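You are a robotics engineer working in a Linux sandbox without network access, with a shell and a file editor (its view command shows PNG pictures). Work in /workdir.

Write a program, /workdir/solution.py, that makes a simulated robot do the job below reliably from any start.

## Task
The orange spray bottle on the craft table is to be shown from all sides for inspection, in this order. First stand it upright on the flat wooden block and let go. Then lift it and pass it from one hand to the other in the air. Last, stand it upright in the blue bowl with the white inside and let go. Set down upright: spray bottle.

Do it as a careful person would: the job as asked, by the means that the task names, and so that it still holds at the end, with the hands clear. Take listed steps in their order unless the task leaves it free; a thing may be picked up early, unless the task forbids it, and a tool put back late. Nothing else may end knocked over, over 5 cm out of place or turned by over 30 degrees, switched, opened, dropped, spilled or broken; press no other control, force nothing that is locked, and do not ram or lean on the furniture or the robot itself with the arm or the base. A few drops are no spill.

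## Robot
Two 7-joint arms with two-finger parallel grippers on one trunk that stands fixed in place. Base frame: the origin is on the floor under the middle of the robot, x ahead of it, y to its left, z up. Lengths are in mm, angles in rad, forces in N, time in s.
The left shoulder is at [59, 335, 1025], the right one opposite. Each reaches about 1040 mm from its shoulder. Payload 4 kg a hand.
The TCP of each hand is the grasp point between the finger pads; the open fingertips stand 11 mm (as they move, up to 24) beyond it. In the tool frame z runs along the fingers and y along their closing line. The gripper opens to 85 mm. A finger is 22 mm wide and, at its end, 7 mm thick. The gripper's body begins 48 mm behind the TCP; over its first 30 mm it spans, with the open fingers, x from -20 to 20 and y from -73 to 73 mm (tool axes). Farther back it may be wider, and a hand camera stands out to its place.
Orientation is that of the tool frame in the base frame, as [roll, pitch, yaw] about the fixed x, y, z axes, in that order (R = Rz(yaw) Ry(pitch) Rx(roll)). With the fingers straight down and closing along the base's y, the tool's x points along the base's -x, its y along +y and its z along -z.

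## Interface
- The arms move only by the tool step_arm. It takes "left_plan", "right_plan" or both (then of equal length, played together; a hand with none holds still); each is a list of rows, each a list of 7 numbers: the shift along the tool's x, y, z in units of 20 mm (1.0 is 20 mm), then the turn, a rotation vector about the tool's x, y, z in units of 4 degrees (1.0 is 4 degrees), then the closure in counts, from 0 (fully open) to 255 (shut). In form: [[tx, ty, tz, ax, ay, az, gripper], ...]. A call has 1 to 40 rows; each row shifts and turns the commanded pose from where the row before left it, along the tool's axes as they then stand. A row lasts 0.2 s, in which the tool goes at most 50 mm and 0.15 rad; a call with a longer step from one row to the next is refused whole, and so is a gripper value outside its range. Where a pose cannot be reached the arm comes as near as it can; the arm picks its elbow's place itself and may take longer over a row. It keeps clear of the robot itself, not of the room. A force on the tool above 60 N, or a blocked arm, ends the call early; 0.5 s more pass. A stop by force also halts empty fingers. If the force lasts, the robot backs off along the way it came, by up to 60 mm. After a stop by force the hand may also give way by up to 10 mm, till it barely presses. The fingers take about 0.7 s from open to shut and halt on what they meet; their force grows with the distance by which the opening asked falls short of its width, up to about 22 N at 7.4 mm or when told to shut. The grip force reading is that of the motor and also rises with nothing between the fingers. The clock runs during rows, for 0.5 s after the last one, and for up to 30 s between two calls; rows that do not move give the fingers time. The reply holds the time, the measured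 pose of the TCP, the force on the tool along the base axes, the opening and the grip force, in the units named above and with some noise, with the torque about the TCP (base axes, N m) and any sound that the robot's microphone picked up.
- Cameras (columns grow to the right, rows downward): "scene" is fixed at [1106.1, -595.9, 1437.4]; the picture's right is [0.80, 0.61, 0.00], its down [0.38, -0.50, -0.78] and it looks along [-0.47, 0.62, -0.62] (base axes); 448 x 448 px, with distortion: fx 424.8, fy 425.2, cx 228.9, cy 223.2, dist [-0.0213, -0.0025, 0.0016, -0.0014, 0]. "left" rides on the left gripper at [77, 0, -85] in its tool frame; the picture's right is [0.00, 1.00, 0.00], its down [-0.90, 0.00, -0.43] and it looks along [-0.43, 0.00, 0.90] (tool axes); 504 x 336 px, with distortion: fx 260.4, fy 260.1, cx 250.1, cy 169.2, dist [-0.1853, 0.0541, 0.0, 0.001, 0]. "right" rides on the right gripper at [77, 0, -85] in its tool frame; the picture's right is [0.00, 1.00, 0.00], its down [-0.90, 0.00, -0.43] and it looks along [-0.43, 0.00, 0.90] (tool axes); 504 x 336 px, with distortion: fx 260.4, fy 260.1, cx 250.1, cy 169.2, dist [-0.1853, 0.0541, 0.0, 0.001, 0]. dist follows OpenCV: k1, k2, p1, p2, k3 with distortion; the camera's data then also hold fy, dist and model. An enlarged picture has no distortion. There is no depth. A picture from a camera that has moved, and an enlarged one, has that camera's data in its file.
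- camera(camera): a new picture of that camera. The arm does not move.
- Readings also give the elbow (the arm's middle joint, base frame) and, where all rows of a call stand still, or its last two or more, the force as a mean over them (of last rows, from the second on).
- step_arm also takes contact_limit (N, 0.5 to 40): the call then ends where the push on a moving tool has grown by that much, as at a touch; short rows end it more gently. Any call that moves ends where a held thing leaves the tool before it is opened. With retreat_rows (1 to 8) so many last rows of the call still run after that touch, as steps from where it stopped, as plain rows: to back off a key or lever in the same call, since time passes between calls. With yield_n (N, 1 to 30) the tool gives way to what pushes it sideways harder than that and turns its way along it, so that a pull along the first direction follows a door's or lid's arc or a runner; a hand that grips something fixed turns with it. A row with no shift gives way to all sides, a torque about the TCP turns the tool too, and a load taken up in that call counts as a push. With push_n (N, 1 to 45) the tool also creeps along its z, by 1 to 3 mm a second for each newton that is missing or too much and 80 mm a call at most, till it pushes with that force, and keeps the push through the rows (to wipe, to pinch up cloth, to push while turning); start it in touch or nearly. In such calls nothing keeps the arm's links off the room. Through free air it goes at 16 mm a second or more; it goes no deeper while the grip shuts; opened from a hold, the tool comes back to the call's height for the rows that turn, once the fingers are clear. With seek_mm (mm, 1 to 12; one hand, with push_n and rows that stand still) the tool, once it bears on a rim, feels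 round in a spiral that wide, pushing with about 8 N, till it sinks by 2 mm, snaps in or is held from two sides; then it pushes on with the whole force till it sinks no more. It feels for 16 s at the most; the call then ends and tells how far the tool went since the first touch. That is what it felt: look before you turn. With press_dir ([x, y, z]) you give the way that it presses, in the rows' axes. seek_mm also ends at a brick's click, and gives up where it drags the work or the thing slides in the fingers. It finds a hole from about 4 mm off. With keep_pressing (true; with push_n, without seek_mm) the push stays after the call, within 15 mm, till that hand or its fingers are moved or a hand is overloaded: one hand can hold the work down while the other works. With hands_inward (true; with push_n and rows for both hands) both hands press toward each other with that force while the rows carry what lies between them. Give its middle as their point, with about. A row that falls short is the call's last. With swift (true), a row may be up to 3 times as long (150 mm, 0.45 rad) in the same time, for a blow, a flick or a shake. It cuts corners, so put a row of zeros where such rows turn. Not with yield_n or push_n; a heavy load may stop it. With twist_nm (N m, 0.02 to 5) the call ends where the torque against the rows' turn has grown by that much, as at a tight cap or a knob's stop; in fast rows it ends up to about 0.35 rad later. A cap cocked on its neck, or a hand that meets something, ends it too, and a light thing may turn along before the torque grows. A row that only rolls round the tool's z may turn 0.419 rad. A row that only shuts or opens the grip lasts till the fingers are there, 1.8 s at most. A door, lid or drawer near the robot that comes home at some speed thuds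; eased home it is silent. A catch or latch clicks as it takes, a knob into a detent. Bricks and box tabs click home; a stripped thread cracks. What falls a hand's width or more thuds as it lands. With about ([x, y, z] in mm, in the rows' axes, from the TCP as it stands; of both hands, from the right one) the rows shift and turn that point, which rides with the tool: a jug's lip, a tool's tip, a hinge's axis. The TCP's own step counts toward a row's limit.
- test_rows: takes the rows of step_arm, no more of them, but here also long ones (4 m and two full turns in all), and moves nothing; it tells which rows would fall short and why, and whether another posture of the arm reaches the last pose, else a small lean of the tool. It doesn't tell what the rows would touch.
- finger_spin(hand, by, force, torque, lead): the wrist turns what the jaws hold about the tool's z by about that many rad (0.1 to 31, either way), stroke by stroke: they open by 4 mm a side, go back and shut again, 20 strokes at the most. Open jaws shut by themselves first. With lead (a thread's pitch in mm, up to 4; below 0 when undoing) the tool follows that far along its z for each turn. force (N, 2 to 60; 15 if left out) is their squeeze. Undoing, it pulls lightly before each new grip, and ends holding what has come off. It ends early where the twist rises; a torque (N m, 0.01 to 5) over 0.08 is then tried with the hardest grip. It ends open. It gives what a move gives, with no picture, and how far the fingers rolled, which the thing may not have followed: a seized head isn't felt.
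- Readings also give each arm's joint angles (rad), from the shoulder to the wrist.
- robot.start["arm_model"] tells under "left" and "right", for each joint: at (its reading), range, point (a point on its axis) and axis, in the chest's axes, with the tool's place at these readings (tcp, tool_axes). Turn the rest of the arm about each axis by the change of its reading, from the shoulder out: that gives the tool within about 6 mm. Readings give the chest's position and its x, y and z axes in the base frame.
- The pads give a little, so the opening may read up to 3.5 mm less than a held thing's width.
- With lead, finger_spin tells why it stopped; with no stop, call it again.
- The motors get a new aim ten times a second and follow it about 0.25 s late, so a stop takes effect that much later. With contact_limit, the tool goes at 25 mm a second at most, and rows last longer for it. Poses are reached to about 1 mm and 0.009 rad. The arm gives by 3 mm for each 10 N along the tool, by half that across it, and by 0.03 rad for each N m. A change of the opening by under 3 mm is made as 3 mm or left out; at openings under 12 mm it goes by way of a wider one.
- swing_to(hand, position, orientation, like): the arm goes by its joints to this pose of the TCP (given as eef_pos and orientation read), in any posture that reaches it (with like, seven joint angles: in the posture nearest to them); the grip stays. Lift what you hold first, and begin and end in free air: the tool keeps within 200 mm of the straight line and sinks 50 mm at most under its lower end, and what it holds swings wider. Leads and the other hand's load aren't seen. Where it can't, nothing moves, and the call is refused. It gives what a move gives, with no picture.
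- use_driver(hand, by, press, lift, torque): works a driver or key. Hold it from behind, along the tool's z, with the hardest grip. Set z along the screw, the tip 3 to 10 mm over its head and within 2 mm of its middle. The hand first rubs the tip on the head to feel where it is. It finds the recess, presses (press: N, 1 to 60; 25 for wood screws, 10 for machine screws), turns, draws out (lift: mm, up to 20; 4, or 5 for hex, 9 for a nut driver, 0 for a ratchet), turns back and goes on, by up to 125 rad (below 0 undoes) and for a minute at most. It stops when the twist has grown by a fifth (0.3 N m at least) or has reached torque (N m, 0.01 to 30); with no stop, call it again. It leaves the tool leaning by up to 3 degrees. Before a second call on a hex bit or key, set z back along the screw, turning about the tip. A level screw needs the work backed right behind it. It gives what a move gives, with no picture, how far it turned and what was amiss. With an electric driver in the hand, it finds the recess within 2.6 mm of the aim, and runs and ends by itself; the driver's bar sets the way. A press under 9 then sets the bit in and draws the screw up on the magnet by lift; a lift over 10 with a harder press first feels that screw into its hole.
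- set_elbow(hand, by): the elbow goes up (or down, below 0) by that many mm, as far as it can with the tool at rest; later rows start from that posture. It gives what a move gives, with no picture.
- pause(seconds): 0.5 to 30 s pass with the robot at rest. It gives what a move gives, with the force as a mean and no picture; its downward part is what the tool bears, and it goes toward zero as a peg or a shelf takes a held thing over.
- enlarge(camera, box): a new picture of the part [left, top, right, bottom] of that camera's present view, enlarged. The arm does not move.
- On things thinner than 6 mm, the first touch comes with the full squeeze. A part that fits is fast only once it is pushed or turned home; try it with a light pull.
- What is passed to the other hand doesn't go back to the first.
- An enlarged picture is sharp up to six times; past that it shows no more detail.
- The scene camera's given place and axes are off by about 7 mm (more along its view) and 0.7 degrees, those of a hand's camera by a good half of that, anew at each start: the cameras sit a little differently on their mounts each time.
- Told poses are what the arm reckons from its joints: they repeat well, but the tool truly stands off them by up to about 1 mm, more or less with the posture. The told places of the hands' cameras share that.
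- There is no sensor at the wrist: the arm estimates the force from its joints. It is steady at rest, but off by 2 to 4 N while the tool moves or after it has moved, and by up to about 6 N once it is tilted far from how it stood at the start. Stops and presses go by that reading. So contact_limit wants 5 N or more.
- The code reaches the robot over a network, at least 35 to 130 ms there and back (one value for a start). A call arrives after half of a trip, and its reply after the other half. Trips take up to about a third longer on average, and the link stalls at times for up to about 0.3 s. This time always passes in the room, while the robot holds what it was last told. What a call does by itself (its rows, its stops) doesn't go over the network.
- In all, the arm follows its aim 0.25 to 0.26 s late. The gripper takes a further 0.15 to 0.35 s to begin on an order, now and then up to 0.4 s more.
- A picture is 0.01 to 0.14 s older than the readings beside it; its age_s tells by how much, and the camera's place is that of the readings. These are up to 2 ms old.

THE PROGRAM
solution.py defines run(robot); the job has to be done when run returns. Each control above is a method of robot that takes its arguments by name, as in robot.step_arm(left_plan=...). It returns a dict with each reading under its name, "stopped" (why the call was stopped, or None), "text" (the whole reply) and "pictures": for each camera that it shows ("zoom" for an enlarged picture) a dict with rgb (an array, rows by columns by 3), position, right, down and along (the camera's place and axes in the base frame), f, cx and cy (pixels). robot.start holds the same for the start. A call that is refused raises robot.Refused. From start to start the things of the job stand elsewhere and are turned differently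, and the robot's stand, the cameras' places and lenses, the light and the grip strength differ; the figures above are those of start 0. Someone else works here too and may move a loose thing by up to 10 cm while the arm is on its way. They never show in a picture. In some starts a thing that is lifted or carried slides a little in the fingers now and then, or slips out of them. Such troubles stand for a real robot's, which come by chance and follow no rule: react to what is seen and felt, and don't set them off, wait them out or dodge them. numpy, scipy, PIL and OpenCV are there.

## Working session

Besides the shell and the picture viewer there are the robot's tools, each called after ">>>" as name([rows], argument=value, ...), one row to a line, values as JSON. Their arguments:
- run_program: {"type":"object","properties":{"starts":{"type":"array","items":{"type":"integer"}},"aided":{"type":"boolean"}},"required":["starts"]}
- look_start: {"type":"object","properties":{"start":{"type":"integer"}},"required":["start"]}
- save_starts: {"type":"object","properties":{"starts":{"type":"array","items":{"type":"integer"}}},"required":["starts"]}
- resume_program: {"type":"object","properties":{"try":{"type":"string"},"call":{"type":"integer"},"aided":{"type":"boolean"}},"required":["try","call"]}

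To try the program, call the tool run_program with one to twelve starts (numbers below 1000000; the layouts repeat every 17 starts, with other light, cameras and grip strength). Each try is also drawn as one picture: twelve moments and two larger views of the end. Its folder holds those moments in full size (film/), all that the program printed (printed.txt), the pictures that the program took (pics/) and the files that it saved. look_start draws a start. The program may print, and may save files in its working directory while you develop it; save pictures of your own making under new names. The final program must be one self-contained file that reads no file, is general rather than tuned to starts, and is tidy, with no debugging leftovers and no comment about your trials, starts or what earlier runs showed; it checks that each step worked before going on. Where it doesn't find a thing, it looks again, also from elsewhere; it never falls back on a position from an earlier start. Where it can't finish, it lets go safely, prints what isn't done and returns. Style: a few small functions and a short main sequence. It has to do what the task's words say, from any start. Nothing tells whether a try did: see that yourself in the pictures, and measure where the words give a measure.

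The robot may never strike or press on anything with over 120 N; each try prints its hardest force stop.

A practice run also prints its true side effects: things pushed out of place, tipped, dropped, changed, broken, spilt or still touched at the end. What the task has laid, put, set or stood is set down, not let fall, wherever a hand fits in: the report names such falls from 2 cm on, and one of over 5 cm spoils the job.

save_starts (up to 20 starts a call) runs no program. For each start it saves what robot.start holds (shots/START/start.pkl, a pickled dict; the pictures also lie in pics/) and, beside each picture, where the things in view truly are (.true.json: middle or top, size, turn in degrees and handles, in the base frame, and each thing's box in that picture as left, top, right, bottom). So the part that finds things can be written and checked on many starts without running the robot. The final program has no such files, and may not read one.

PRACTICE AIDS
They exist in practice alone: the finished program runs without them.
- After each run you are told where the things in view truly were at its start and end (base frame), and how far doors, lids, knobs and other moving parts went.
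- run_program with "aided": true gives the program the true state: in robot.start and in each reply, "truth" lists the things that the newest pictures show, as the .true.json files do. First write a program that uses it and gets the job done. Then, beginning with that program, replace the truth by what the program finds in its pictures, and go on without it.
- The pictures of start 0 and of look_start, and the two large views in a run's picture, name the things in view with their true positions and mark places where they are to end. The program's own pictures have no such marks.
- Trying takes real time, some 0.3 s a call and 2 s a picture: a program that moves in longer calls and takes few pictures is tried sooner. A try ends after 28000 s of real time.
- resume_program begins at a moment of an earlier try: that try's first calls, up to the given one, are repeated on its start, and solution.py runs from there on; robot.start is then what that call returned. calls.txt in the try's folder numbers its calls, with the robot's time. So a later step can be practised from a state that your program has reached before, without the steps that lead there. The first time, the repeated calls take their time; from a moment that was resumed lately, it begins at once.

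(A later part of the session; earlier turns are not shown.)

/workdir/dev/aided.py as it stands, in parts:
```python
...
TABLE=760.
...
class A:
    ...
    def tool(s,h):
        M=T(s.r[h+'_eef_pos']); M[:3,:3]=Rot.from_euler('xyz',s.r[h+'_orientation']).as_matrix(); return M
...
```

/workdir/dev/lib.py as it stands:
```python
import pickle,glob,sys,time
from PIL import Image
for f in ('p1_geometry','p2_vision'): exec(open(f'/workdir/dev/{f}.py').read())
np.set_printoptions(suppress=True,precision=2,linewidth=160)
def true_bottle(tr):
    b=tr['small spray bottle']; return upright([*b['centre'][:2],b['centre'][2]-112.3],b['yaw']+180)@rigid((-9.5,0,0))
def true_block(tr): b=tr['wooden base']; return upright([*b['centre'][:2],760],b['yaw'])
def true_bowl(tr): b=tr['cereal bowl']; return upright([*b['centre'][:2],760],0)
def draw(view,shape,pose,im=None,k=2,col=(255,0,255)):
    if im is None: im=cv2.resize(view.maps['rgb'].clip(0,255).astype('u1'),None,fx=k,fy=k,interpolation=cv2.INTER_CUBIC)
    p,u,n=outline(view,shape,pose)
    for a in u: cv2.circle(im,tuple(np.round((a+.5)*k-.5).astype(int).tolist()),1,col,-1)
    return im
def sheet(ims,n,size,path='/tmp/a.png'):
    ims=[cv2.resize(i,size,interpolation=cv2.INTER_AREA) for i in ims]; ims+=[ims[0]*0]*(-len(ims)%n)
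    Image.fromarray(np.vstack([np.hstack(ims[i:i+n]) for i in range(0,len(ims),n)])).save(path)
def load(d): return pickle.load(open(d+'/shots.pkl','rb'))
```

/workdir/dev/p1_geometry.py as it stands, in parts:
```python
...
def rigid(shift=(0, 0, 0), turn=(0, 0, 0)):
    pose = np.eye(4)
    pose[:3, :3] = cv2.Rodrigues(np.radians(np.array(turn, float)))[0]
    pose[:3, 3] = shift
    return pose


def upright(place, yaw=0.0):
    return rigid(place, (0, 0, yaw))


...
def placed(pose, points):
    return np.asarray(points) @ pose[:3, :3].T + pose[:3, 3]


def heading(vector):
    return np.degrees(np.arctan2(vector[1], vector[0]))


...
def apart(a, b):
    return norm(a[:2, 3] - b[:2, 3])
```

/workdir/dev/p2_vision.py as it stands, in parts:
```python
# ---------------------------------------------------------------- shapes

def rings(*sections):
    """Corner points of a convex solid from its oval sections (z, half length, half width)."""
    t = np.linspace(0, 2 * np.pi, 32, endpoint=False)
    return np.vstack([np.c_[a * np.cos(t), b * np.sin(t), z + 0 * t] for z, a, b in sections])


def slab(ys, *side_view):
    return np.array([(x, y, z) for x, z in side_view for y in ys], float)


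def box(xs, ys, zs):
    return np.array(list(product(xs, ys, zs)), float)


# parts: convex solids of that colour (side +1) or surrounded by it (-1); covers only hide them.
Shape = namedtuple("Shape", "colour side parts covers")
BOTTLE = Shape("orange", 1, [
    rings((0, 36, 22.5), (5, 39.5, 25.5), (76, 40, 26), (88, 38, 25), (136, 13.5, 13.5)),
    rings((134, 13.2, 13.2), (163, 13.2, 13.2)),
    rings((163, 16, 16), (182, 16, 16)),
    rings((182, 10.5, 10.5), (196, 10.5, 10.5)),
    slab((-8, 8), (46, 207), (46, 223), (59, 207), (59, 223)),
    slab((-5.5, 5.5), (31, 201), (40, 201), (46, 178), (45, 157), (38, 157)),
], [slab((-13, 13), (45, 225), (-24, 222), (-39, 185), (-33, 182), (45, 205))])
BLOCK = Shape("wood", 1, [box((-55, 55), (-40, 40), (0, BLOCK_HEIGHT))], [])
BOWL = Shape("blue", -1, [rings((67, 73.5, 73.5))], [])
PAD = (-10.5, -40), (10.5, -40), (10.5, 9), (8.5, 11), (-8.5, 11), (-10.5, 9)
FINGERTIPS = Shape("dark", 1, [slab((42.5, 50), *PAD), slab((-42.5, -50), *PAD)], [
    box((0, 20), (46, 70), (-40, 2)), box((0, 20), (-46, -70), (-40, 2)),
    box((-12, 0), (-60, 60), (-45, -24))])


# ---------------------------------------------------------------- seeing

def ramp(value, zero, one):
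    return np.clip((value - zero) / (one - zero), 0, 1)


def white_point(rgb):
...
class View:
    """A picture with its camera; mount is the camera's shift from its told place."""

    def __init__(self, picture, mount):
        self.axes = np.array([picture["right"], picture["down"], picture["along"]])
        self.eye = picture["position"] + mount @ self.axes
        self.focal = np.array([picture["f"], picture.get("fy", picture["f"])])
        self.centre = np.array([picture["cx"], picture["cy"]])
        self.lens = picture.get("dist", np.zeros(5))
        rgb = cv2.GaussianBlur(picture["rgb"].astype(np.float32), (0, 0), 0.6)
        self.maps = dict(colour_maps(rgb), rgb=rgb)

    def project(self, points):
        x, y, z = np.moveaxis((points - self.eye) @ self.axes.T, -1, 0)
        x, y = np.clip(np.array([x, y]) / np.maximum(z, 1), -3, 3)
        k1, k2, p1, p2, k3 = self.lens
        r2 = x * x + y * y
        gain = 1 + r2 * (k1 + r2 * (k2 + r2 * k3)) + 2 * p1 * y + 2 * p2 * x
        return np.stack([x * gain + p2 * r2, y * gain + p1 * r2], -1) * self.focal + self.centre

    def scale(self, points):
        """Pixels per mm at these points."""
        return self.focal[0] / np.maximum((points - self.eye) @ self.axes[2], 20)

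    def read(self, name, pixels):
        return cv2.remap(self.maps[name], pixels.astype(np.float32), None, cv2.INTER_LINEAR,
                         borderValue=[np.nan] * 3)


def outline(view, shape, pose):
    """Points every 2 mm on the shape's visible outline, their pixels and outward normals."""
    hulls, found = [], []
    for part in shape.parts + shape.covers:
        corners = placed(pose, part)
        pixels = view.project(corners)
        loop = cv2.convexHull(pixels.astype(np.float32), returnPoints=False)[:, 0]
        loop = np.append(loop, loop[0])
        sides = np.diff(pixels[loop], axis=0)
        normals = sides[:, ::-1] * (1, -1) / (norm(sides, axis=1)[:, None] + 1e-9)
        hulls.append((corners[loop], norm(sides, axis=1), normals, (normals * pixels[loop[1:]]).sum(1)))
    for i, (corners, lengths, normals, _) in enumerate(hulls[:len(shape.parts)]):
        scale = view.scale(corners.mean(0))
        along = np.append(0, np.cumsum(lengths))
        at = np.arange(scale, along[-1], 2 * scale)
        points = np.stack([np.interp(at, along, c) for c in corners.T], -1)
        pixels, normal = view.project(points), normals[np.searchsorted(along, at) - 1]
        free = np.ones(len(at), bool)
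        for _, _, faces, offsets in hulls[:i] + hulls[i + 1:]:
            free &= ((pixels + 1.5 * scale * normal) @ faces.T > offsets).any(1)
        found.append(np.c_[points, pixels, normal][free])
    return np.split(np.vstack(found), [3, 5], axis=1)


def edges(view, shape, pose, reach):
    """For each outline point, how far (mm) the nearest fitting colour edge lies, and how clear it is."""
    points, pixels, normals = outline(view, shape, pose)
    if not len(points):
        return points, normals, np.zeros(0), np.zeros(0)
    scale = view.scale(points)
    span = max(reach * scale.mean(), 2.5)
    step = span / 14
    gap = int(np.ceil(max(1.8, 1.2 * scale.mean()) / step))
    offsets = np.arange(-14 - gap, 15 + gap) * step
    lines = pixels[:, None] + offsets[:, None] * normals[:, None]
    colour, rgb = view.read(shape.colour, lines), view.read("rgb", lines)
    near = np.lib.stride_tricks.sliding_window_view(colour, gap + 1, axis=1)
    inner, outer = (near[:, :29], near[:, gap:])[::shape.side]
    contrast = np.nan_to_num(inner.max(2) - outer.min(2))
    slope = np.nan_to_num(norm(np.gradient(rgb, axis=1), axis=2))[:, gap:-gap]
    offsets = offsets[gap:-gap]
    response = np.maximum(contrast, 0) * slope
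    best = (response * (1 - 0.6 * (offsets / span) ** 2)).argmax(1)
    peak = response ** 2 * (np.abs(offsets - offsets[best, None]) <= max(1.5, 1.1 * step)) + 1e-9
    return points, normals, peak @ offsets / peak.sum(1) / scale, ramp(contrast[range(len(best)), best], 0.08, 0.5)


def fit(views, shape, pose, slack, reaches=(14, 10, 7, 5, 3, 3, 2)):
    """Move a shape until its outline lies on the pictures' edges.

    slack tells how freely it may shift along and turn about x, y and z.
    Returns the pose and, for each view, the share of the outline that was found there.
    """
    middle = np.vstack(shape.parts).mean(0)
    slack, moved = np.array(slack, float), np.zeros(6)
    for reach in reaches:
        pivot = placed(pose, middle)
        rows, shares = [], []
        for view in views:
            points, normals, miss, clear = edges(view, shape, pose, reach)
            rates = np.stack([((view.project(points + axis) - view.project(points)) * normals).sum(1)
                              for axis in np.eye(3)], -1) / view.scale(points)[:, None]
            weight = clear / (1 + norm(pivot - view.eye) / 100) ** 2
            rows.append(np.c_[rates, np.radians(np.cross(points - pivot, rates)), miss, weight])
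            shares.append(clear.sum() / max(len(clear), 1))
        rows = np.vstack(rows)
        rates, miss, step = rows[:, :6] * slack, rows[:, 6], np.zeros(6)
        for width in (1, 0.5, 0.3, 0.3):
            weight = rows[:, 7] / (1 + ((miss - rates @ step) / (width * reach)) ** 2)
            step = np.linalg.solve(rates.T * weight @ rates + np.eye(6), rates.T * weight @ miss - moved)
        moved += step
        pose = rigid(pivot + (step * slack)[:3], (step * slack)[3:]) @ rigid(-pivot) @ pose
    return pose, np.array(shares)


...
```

View /tmp/a.png

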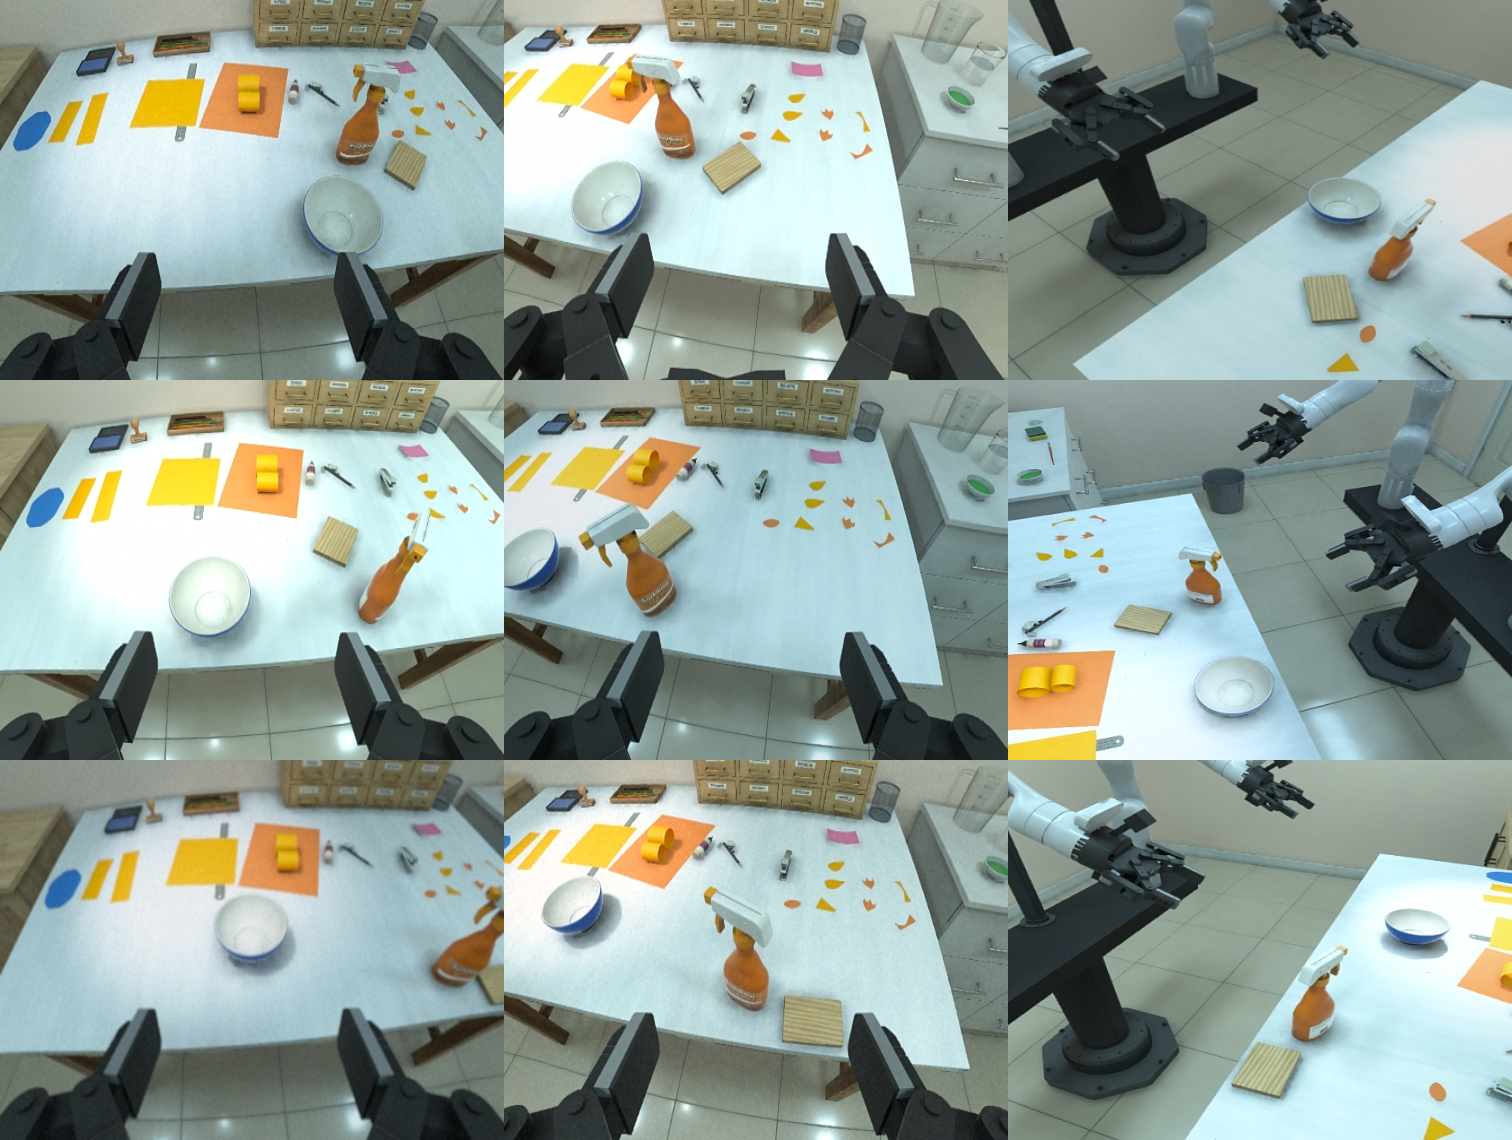

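```bash
cd /workdir; cat > /tmp/e.py <<'E'
import re
s=open('dev/p2_vision.py').read()
a=s.index('# ---------------------------------------------------------------- shapes'); b=s.index('# ---------------------------------------------------------------- seeing')
s=s[:a]+'''# ---------------------------------------------------------------- shapes

def rings(*sections):
    """Corners of a convex solid from its sections: (z, radius) or (z, half length, half width)."""
    t = np.linspace(0, 2 * np.pi, 32, endpoint=False)
    circle = np.c_[np.cos(t), np.sin(t)]
    oval = np.sign(circle) * np.abs(circle) ** 0.8
    return np.vstack([np.c_[(oval if len(size) > 1 else circle) * size, z + 0 * t]
                      for z, *size in sections])


def slab(ys, *side_view):
    return np.array([(x, y, z) for x, z in side_view for y in ys], float)


def box(xs, ys, zs):
    return np.array(list(product(xs, ys, zs)), float)


def skin(*profile):
    """Points and outward normals (as long as their patches) of a surface turned from (z, radius)."""
    profile = np.array([(r, 0, z) for z, r in profile], float)
    patches = np.array([(profile[1:] + profile[:-1]) / 2, np.cross((0, 1, 0), np.diff(profile, axis=0))])
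    return np.hstack([placed(upright(0, yaw), patches) for yaw in range(0, 360, 30)])


# parts: convex solids of that colour (side 1) or bordered by it (side -1); covers only hide them.
# skin: where the colour shows at any yaw. enough: the share of the outline that must be seen.
Shape = namedtuple("Shape", "name colour side enough skin parts covers")
BOTTLE = Shape(
    "bottle", "orange", 1, 0.4, skin((5, 24), (45, 25), (85, 24), (110, 19), (135, 13), (180, 13)),
    [rings((0, 36, 22), (6, 40, 24.5), (78.5, 39.3, 25), (86.5, 38, 23), (136, 14.2)),
     rings((130, 13.2), (165, 13.2)), rings((163, 16), (180, 16)), rings((180, 11), (196, 11)),
     box((47.5, 57.5), (-6.5, 6.5), (206.5, 220.5)),
     slab((-6, 6), (32, 203), (39, 203), (46.4, 180), (40, 180)),
     slab((-6, 6), (46.4, 180), (40, 180), (44.3, 156.3), (39.5, 156.3))],
    [slab((-13, 13), (45, 225), (-24, 222), (-30, 205), (-16, 194), (10, 194), (45, 205)),
     slab((-13, 13), (-24, 222), (-39, 185), (-33, 182), (-16, 194))])
BLOCK = Shape(
    "block", "wood", 1, 0.55, skin(*[(BLOCK_HEIGHT, r) for r in (54, 38, 22, 10)]),
    [box((-55, 55), (-40, 40), (0, BLOCK_HEIGHT))], [])
BOWL = Shape(
    "bowl", "blue", -1, 0.2, skin((6, 38), (18, 53), (33, 63), (50, 70), (66, 74)),
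    [rings((67, 73.5))], [])
PAD = (-10.5, -40), (10.5, -40), (10.5, 9), (8.5, 11), (-8.5, 11), (-10.5, 9)
FINGERTIPS = Shape(
    "fingertips", "dark", 1, 0.5, None, [slab((42.5, 50), *PAD), slab((-42.5, -50), *PAD)],
    [box((0, 20), (46, 70), (-40, 2)), box((0, 20), (-46, -70), (-40, 2)),
     box((-12, 0), (-60, 60), (-45, -24))])


'''+s[b:]
s=s.replace('''    """A picture with its camera; mount is the camera's shift from its told place."""

    def __init__(self, picture, mount):
        self.axes = np.array([picture["right"], picture["down"], picture["along"]])
        self.eye = picture["position"] + mount @ self.axes
''','''    """A picture with its camera; mount is the camera's shift from its told place, if known."""

    def __init__(self, picture, mount=None):
        self.axes = np.array([picture["right"], picture["down"], picture["along"]])
        self.eye, self.doubt = np.array(picture["position"]), 6.0
        if mount is not None:
            self.eye, self.doubt = self.eye + mount @ self.axes, 0.0
''')
a=s.index('def fit(')
s=s[:a]+'''def fit(views, shape, pose, slack, reaches=(16, 12, 8, 5, 3, 3, 2)):
    """Move a shape until its outline lies on the pictures' edges.

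    slack tells how freely it may shift along and turn about x, y and z. Each camera may be
    off a little as well. Returns the pose and each view's share of the outline that was seen.
    """
    middle = np.vstack(shape.parts).mean(0)
    ranges = [norm(placed(pose, middle) - view.eye) for view in views]
    slack = np.append(slack, np.repeat([v.doubt + 0.006 * r for v, r in zip(views, ranges)], 3))
    moved = np.zeros(len(slack))
    for reach in reaches:
        pivot, rows, shares = placed(pose, middle), [], []
        for i, (view, off) in enumerate(zip(views, (moved * slack)[6:].reshape(-1, 3))):
            points, rates, miss, clear = edges(view, shape, rigid(off) @ pose, reach)
            rows.append(np.c_[rates, np.radians(np.cross(points - off - pivot, rates)),
                              np.kron(np.eye(len(views))[i], rates), miss, clear * 30 / (100 + ranges[i])])
            shares.append(clear.sum() / max(len(clear), 1))
        rows = np.vstack(rows)
        rates, miss, step = rows[:, :-2] * slack, rows[:, -2], 0 * moved
        for width in (1, 0.5, 0.3, 0.3):
            weighted = rates.T * rows[:, -1] / (1 + ((miss - rates @ step) / (width * reach)) ** 2)
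            step = np.linalg.solve(weighted @ rates + np.eye(len(step)), weighted @ miss - moved)
        moved += step
        pose = rigid(pivot + (step * slack)[:3], (step * slack)[3:6]) @ rigid(-pivot) @ pose
    return pose, np.array(shares)


def likely_places(views, shape, stance, count):
    """The poses, shifted over the table from stance, at which the shape's colour shows most."""
    spots = np.array(list(product(range(600, 1050, 8), range(-520, 660, 8), [0])), np.float32)
    cloud = spots[:, None] + placed(stance, shape.skin[0]).astype(np.float32)
    normals = shape.skin[1] @ stance[:3, :3].T
    shown, expected = 0, 0.1 * norm(normals, axis=1).sum()
    for view in views:
        toward = view.eye - cloud.mean(1)
        facing = np.maximum(toward / norm(toward, axis=1)[:, None] @ normals.T, 0)
        colour = view.read(shape.colour, view.project(cloud))
        shown += np.nansum(facing * colour, axis=1)
        expected += (facing * np.where(np.isnan(colour), 0.4, 1)).sum(1)
    score = shown / expected
    for _ in range(count):
        best = spots[score.argmax()]
        yield score.max(), rigid(best) @ stance
        score[norm(spots - best, axis=1) < 70] = 0
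'''
s=s.replace('''    """For each outline point, how far (mm) the nearest fitting colour edge lies, and how clear it is."""''','''    """Outline points, how a shift moves them outward, how far off their edges lie and how clear."""''')
s=s.replace("        return points, normals, np.zeros(0), np.zeros(0)","        return points, points, np.zeros(0), np.zeros(0)")
s=s.replace('''    return points, normals, peak @ offsets / peak.sum(1) / scale, ramp(contrast[range(len(best)), best], 0.08, 0.5)
''','''    rates = ((view.project(points + np.eye(3)[:, None]) - pixels) * normals).sum(2) / scale
    clear = ramp(contrast[range(len(best)), best], 0.08, 0.5)
    return points, rates.T, peak @ offsets / peak.sum(1) / scale, clear
''')
open('dev/p2_vision.py','w').write(s)
E
python /tmp/e.py; cat > /tmp/s.py <<'E'
exec(open('/workdir/dev/lib.py').read())
for d in sorted(glob.glob('runs/00[67]_*')):
    S=[s for s in load(d) if s['tag']=='home']; tr=S[-1]['truth']
    views=[View(s['pic']) for s in S]; out=d[9:].ljust(8); t=time.time()
    for sh,tp in ((BOTTLE,true_bottle(tr)),(BLOCK,true_block(tr)),(BOWL,true_bowl(tr))):
        out+=' | '+sh.name
        for sc,p in likely_places(views,sh,upright((0,0,TABLE)),2): out+=' %.2f(%3.0f)'%(sc,apart(p,tp))
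    print(out,'%.2f'%(time.time()-t))
E
python /tmp/s.py
```

```text
start0   | bottle 0.68(  6) 0.38(273) | block 0.87(  7) 0.26( 66) | bowl 0.38( 23) 0.10( 54) 0.27
start11  | bottle 0.57(217) 0.56(  8) | block 0.85(  2) 0.29( 70) | bowl 0.29( 16) 0.07( 71) 0.24
start5   | bottle 0.70(164) 0.65(  6) | block 0.86(  9) 0.31( 71) | bowl 0.41( 11) 0.10( 69) 0.24
start7   | bottle 0.65(195) 0.60(  5) | block 0.70( 11) 0.26( 61) | bowl 0.35( 11) 0.12( 70) 0.24
start1   | bottle 0.68( 13) 0.54(276) | block 0.85(  5) 0.26( 67) | bowl 0.32( 14) 0.07( 70) 0.24
start10  | bottle 0.76(155) 0.68(  6) | block 0.85( 10) 0.30( 63) | bowl 0.26(  5) 0.11( 70) 0.24
start12  | bottle 0.67(  1) 0.66(223) | block 0.83(  9) 0.31( 63) | bowl 0.43(  4) 0.10( 72) 0.23
start13  | bottle 0.65( 11) 0.53(394) | block 0.67(  6) 0.24( 66) | bowl 0.54( 16) 0.13( 69) 0.23
start14  | bottle 0.68(  9) 0.59(275) | block 0.84( 11) 0.29( 61) | bowl 0.28(  9) 0.06( 64) 0.25
start15  | bottle 0.60( 13) 0.52(296) | block 0.83(  6) 0.32( 79) | bowl 0.34( 56) 0.15( 27) 0.24
start2   | bottle 0.65(  6) 0.64(352) | block 0.82(  9) 0.26( 79) | bowl 0.43(  4) 0.11( 80) 0.25
start3   | bottle 0.58(390) 0.57(  7) | block 0.77( 12) 0.26( 63) | bowl 0.27(  3) 0.10( 72) 0.24
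start4   | bottle 0.65(  4) 0.48(244) | block 0.82(  1) 0.29(397) | bowl 0.57( 13) 0.13( 64) 0.25
start6   | bottle 0.71(297) 0.60(  6) | block 0.83( 13) 0.27( 60) | bowl 0.31(  0) 0.11( 75) 0.23
start8   | bottle 0.62(  5) 0.62(255) | block 0.82(  1) 0.35( 72) | bowl 0.34( 14) 0.08( 74) 0.24
start9   | bottle 0.65(  5) 0.59(380) | block 0.64(  2) 0.23( 72) | bowl 0.47(  3) 0.13( 68) 0.24
```

```bash
cd /workdir; cat > /tmp/s.py <<'E'
exec(open('/workdir/dev/lib.py').read())
ims=[]
W=BOWL._replace(side=1,parts=[rings((6, 38), (18, 53), (33, 63), (50, 70), (66, 74))])
for d,tags in (('runs/007_start15',('home',)),('runs/007_start15',('overbowl',)),('runs/007_start9',('overbowl',))):
  for s in load(d):
    if s['tag'] not in tags: continue
    v=View(s['pic']); tp=true_bowl(s['truth'])
    p,sh=fit([v],BOWL,tp,(20,20,0,0,0,0)); print(sh,p[:3,3]-tp[:3,3])
    k=4; im=draw(v,W,p,k=k); im=draw(v,BOWL,p,im,k=k,col=(255,0,0))
    c=v.project(tp[:3,3]+[0,0,40])*k; r=v.scale(tp[:3,3])*110*k
    M=np.array([[200/r,0,200-c[0]*200/r],[0,200/r,200-c[1]*200/r]])
    ims.append(cv2.warpAffine(im,M,(400,400)))
    b=cv2.resize(np.nan_to_num(v.maps['blue'])*255,None,fx=k,fy=k).astype('u1'); ims.append(np.dstack([cv2.warpAffine(b,M,(400,400))]*3))
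sheet(ims[:12],4,(330,330))
E
python /tmp/s.py
```

```text
[0.31] [ 2.83 -1.67  0.  ]
[0.28] [5.75 2.28 0.  ]
[0.4] [-7.11 21.33  0.  ]
[0.47] [3.02 1.22 0.  ]
[0.03] [-4.15 -0.67  0.  ]
[0.37] [1.99 0.75 0.  ]
[0.54] [-0.85 -0.85  0.  ]
```

View /tmp/a.png

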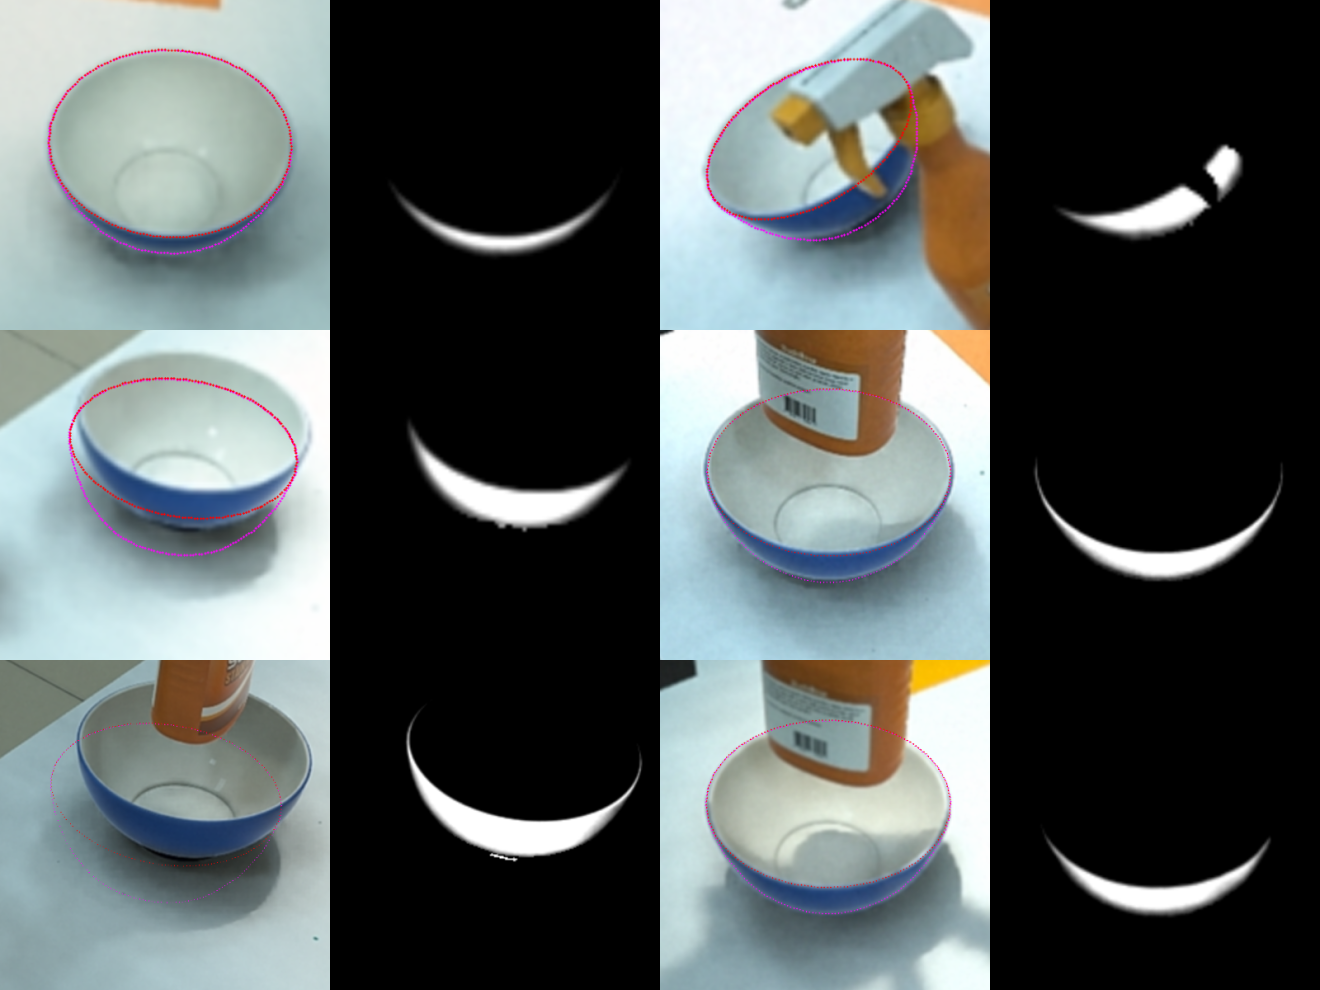

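```bash
cd /workdir; cat > /tmp/e.py <<'E'
s=open('dev/p2_vision.py').read()
s=s.replace('''# parts: convex solids of that colour (side 1) or bordered by it (side -1); covers only hide them.
# skin: where the colour shows at any yaw. enough: the share of the outline that must be seen.
Shape = namedtuple("Shape", "name colour side enough skin parts covers")''','''# enough: the share of the outline that must be seen. skin: where the colour shows at any yaw.
# parts: convex solids of that colour; covers hide them, holes are cut out of them.
Shape = namedtuple("Shape", "name colour enough skin parts covers holes", defaults=([], []))''')
s=s.replace('"orange", 1, 0.4','"orange", 0.4').replace('"wood", 1, 0.55','"wood", 0.55').replace('"dark", 1, 0.5','"dark", 0.5')
s=s.replace('''(0, BLOCK_HEIGHT))], [])''','''(0, BLOCK_HEIGHT))])''')
s=s.replace('''BOWL = Shape(
    "bowl", "blue", -1, 0.2, skin((6, 38), (18, 53), (33, 63), (50, 70), (66, 74)),
    [rings((67, 73.5))], [])''','''WALL = (6, 38), (18, 53), (33, 63), (50, 70), (66, 74.5)
BOWL = Shape("bowl", "blue", 0.2, skin(*WALL), [rings(*WALL)], holes=[rings((66, 74.5))])''')
s=s.replace('''camera's shift from its told place, if known."""

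    def __init__(self, picture, mount=None):''','''camera's shift from its told place."""

    def __init__(self, picture, mount):''')
s=s.replace('''        self.eye, self.doubt = np.array(picture["position"]), 6.0
        if mount is not None:
            self.eye, self.doubt = self.eye + mount @ self.axes, 0.0
''','''        self.eye = picture["position"] + mount @ self.axes
''')
s=s.replace("np.repeat([v.doubt + 0.006 * r for v, r in zip(views, ranges)], 3)","0.006 * np.repeat(ranges, 3)")
a=s.index('def outline('); b=s.index('def edges(')
s=s[:a]+'''def silhouette(view, corners):
    """Points every 2 mm round a convex solid as this view sees it, and their outward normals."""
    pixels = view.project(corners)
    loop = cv2.convexHull(pixels.astype(np.float32), returnPoints=False)[:, 0]
    loop = np.append(loop, loop[0])
    sides, scale = np.diff(pixels[loop], axis=0), view.scale(corners.mean(0))
    along = np.append(0, np.cumsum(norm(sides, axis=1)))
    at = np.arange(scale, along[-1], 2 * scale)
    sides = sides[np.searchsorted(along, at) - 1]
    points = np.stack([np.interp(at, along, c) for c in corners[loop].T], -1)
    return points, sides[:, ::-1] * (1, -1) / norm(sides, axis=1)[:, None]


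def outline(view, shape, pose):
    """The points at which the shape's colour ends in this view, and the way out of it in pixels."""
    solids = [silhouette(view, placed(pose, solid)) for solid in shape.parts + shape.covers]
    pixels = [view.project(points) for points, _ in solids]
    found = [np.c_[silhouette(view, placed(pose, hole))] * (1, 1, 1, -1, -1) for hole in shape.holes]
    for i, (points, normals) in enumerate(solids[:len(shape.parts)]):
        beside = pixels[i] + 1.5 * view.scale(points)[:, None] * normals
        free = np.ones(len(points), bool)
        for j, (_, faces) in enumerate(solids):
            if j != i and len(faces):
                free &= (beside @ faces.T > (pixels[j] * faces).sum(1)).any(1)
        found.append(np.c_[points, normals][free])
    return np.split(np.vstack(found), [3], axis=1)


'''+s[b:]
s=s.replace('''    points, pixels, normals = outline(view, shape, pose)
    if not len(points):
        return points, points, np.zeros(0), np.zeros(0)
    scale = view.scale(points)
''','''    points, normals = outline(view, shape, pose)
    if not len(points):
        return points, points, np.zeros(0), np.zeros(0)
    pixels, scale = view.project(points), view.scale(points)
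''')
a=s.index('def likely_places(')
s=s[:a]+'''def likely_places(views, shape, stance, count):
    """Where on the table, in this stance, the shape's colour shows on its skin and not beside it."""
    spots = np.array(list(product(range(600, 1050, 8), range(-520, 660, 8), [0])), float)
    points, normals = placed(stance, shape.skin[0]), shape.skin[1] @ stance[:3, :3].T
    areas, score = norm(normals, axis=1), 0
    for view in views:
        toward = view.eye - spots - points.mean(0)
        facing = toward / norm(toward, axis=1)[:, None] @ normals.T
        on, beside = [view.read(shape.colour, view.project(spots[:, None] + points + out))
                      for out in (0, 28 * normals / areas[:, None])]
        score += np.average(np.nan_to_num(on), 1, np.maximum(facing, 0) + 1e-9)
        score -= np.nansum(beside * (np.abs(facing) < 0.3 * areas), axis=1) * 3 / len(areas)
    for _ in range(count):
        best = spots[score.argmax()]
        yield score.max(), rigid(best) @ stance
        score[norm(spots - best, axis=1) < 70] = 0
'''
open('dev/p2_vision.py','w').write(s)
s=open('dev/lib.py').read()
s=s.replace("p,u,n=outline(view,shape,pose)","p,n=outline(view,shape,pose); u=view.project(p)")
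s+='''
def mounts(S):
    M={}
    for s in S:
        if s['tag']=='home' and s['cam']!='scene':
            v=View(s['pic'],np.zeros(3)); tool=s['tool'][s['cam']]
            pose,share=fit([v],FINGERTIPS,tool,(20,20,20,0,0,0),(12,9,6,4,3,2,1.5,1))
            M[s['cam']]=v.axes@(tool[:3,3]-pose[:3,3])
    return M
'''
open('dev/lib.py','w').write(s)
E
python /tmp/e.py; cat > /tmp/s.py <<'E'
exec(open('/workdir/dev/lib.py').read())
E=[]
for d in sorted(glob.glob('runs/00[67]_*')):
    A=load(d); M=mounts(A); S=[s for s in A if s['tag']=='home'][:2]; tr=[s for s in A if s['tag']=='home'][-1]['truth']
    views=[View(s['pic'],M[s['cam']]) for s in S]; out=d[9:].ljust(8); t=time.time()
    for sh,tp in ((BOTTLE,true_bottle(tr)),(BLOCK,true_block(tr)),(BOWL,true_bowl(tr))):
        out+=' | '+sh.name
        for sc,p in likely_places(views,sh,upright((0,0,TABLE)),2): out+=' %.2f(%3.0f)'%(sc,apart(p,tp))
    for s in A:
        if s['tag']=='overbowl' and s['cam']=='right':
            v=View(s['pic'],M['right']); tp=true_bowl(s['truth']); p,sh=fit([v],BOWL,tp,(20,20,0,0,0,0)); R=upright(0,heading(tp[:3,3]-v.eye))[:3,:3]
            tb=true_bottle(s['truth']); q,sh2=fit([v],BOTTLE,tb,(20,20,0,0,0,10))
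            E.append([*((p-tp)[:3,3]@R)[:2],sh[0],*((q-tb)[:3,3]@R)[:2],sh2[0]]); out+=str(np.array(E[-1]))
    print(out)
print(np.mean(E,0),np.std(E,0))
E
python /tmp/s.py
```

```text
Traceback (most recent call last):
  File "/tmp/s.py", line 4, in <module>
    A=load(d); M=mounts(A); S=[s for s in A if s['tag']=='home'][:2]; tr=[s for s in A if s['tag']=='home'][-1]['truth']
                 ~~~~~~^^^
  File "<string>", line 24, in mounts
  File "<string>", line 178, in fit
  File "<string>", line 153, in edges
AttributeError: 'Shape' object has no attribute 'side'
```

```bash
cd /workdir; python - <<'E'
s=open('dev/p2_vision.py').read()
s=s.replace('''    inner, outer = (near[:, :29], near[:, gap:])[::shape.side]
    contrast = np.nan_to_num(inner.max(2) - outer.min(2))
''','''    contrast = np.nan_to_num(near[:, :-gap].max(2) - near[:, gap:].min(2))
''')
s=s.replace('''near[:, :-gap].max(2) - near[:, gap:].min(2))''','''near[:, :-gap].max(2) - near[:, gap:].min(2))''')
open('dev/p2_vision.py','w').write(s)
E
python /tmp/s.py
```

```text
start0   | bottle 1.52(  6) 0.61(273) | block 1.82(  6) 0.53( 72) | bowl 1.26(  6) 0.13( 68)[ 3.6  -1.33  0.37  1.51 -0.13  0.54]
start11  | bottle 1.40( 18) 0.82(214) | block 1.82(  7) 0.73( 66) | bowl 1.07( 12) 0.12( 75)[ 5.33  0.18  0.45  3.33 -1.51  0.62]
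start5   | bottle 1.24(  6) 1.03(116) | block 1.81( 11) 0.59( 62) | bowl 1.34(  4) 0.14( 87)[ 4.63 -1.1   0.39  1.52 -1.57  0.6 ]
start7   | bottle 1.37(  4) 0.93(221) | block 1.72(  8) 0.55( 64) | bowl 0.99(  1) 0.12( 72)[ 2.5  -0.05  0.4   0.14 -0.35  0.61]
start1   | bottle 1.59(  4) 0.87(276) | block 1.79(  6) 0.64( 69) | bowl 0.85( 13) 0.14( 59)[ 3.86 -0.3   0.41 -0.2  -0.32  0.6 ]
start10  | bottle 1.10(  6) 1.01(138) | block 1.84( 10) 0.62( 63) | bowl 0.51(  5) 0.17( 78)[ 2.53 -0.17  0.39  0.81  0.21  0.56]
start12  | bottle 1.29( 12) 1.02(148) | block 1.83(  9) 0.79( 63) | bowl 1.11(  4) 0.17( 69)[ 1.79 -0.27  0.42 -1.42 -0.01  0.59]
start13  | bottle 1.49( 11) 1.03(394) | block 1.47( 15) 0.49( 72) | bowl 1.27(  9) 0.12( 74)[1.5  0.58 0.45 0.   0.   0.  ]
start14  | bottle 1.39(  9) 1.03(267) | block 1.77(  6) 0.66( 69) | bowl 1.00(  9) 0.12( 67)[4.56 2.72 0.42 1.76 1.34 0.61]
start15  | bottle 1.50( 12) 0.91(296) | block 1.80(  6) 0.70( 67) | bowl 1.24(  5) 0.13( 71)[ 4.19 -0.83  0.48  0.85 -1.79  0.63]
start2   | bottle 1.58(  5) 1.02(299) | block 1.75(  9) 0.55( 65) | bowl 1.02( 11) 0.17( 60)
start3   | bottle 1.32(  7) 0.95(396) | block 1.61(  5) 0.41( 70) | bowl 1.34(  3) 0.12( 70)[ 4.01 -0.04  0.45  2.53 -0.4   0.5 ]
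start4   | bottle 1.55(  4) 0.86(247) | block 1.75( 10) 0.71( 69) | bowl 1.66(  4) 0.23( 69)[ 0.59 -2.37  0.39 -0.76 -1.39  0.67]
start6   | bottle 1.41( 13) 1.01(305) | block 1.69( 13) 0.60( 60) | bowl 0.74( 18) 0.13( 72)[6.01 0.56 0.37 6.12 0.88 0.56]
start8   | bottle 1.40(  3) 0.96(260) | block 1.82(  9) 0.75( 72) | bowl 1.07(  4) 0.13( 68)[4.21 0.81 0.39 2.65 0.53 0.52]
start9   | bottle 1.56(  7) 1.03(313) | block 1.03(  9) 0.51(402) | bowl 1.26(  8) 0.23( 72)[ 0.57  0.12  0.39 -1.67 -1.02  0.63]
[ 3.33 -0.1   0.41  1.15 -0.37  0.55] [1.61 1.1  0.03 1.95 0.9  0.15]
```

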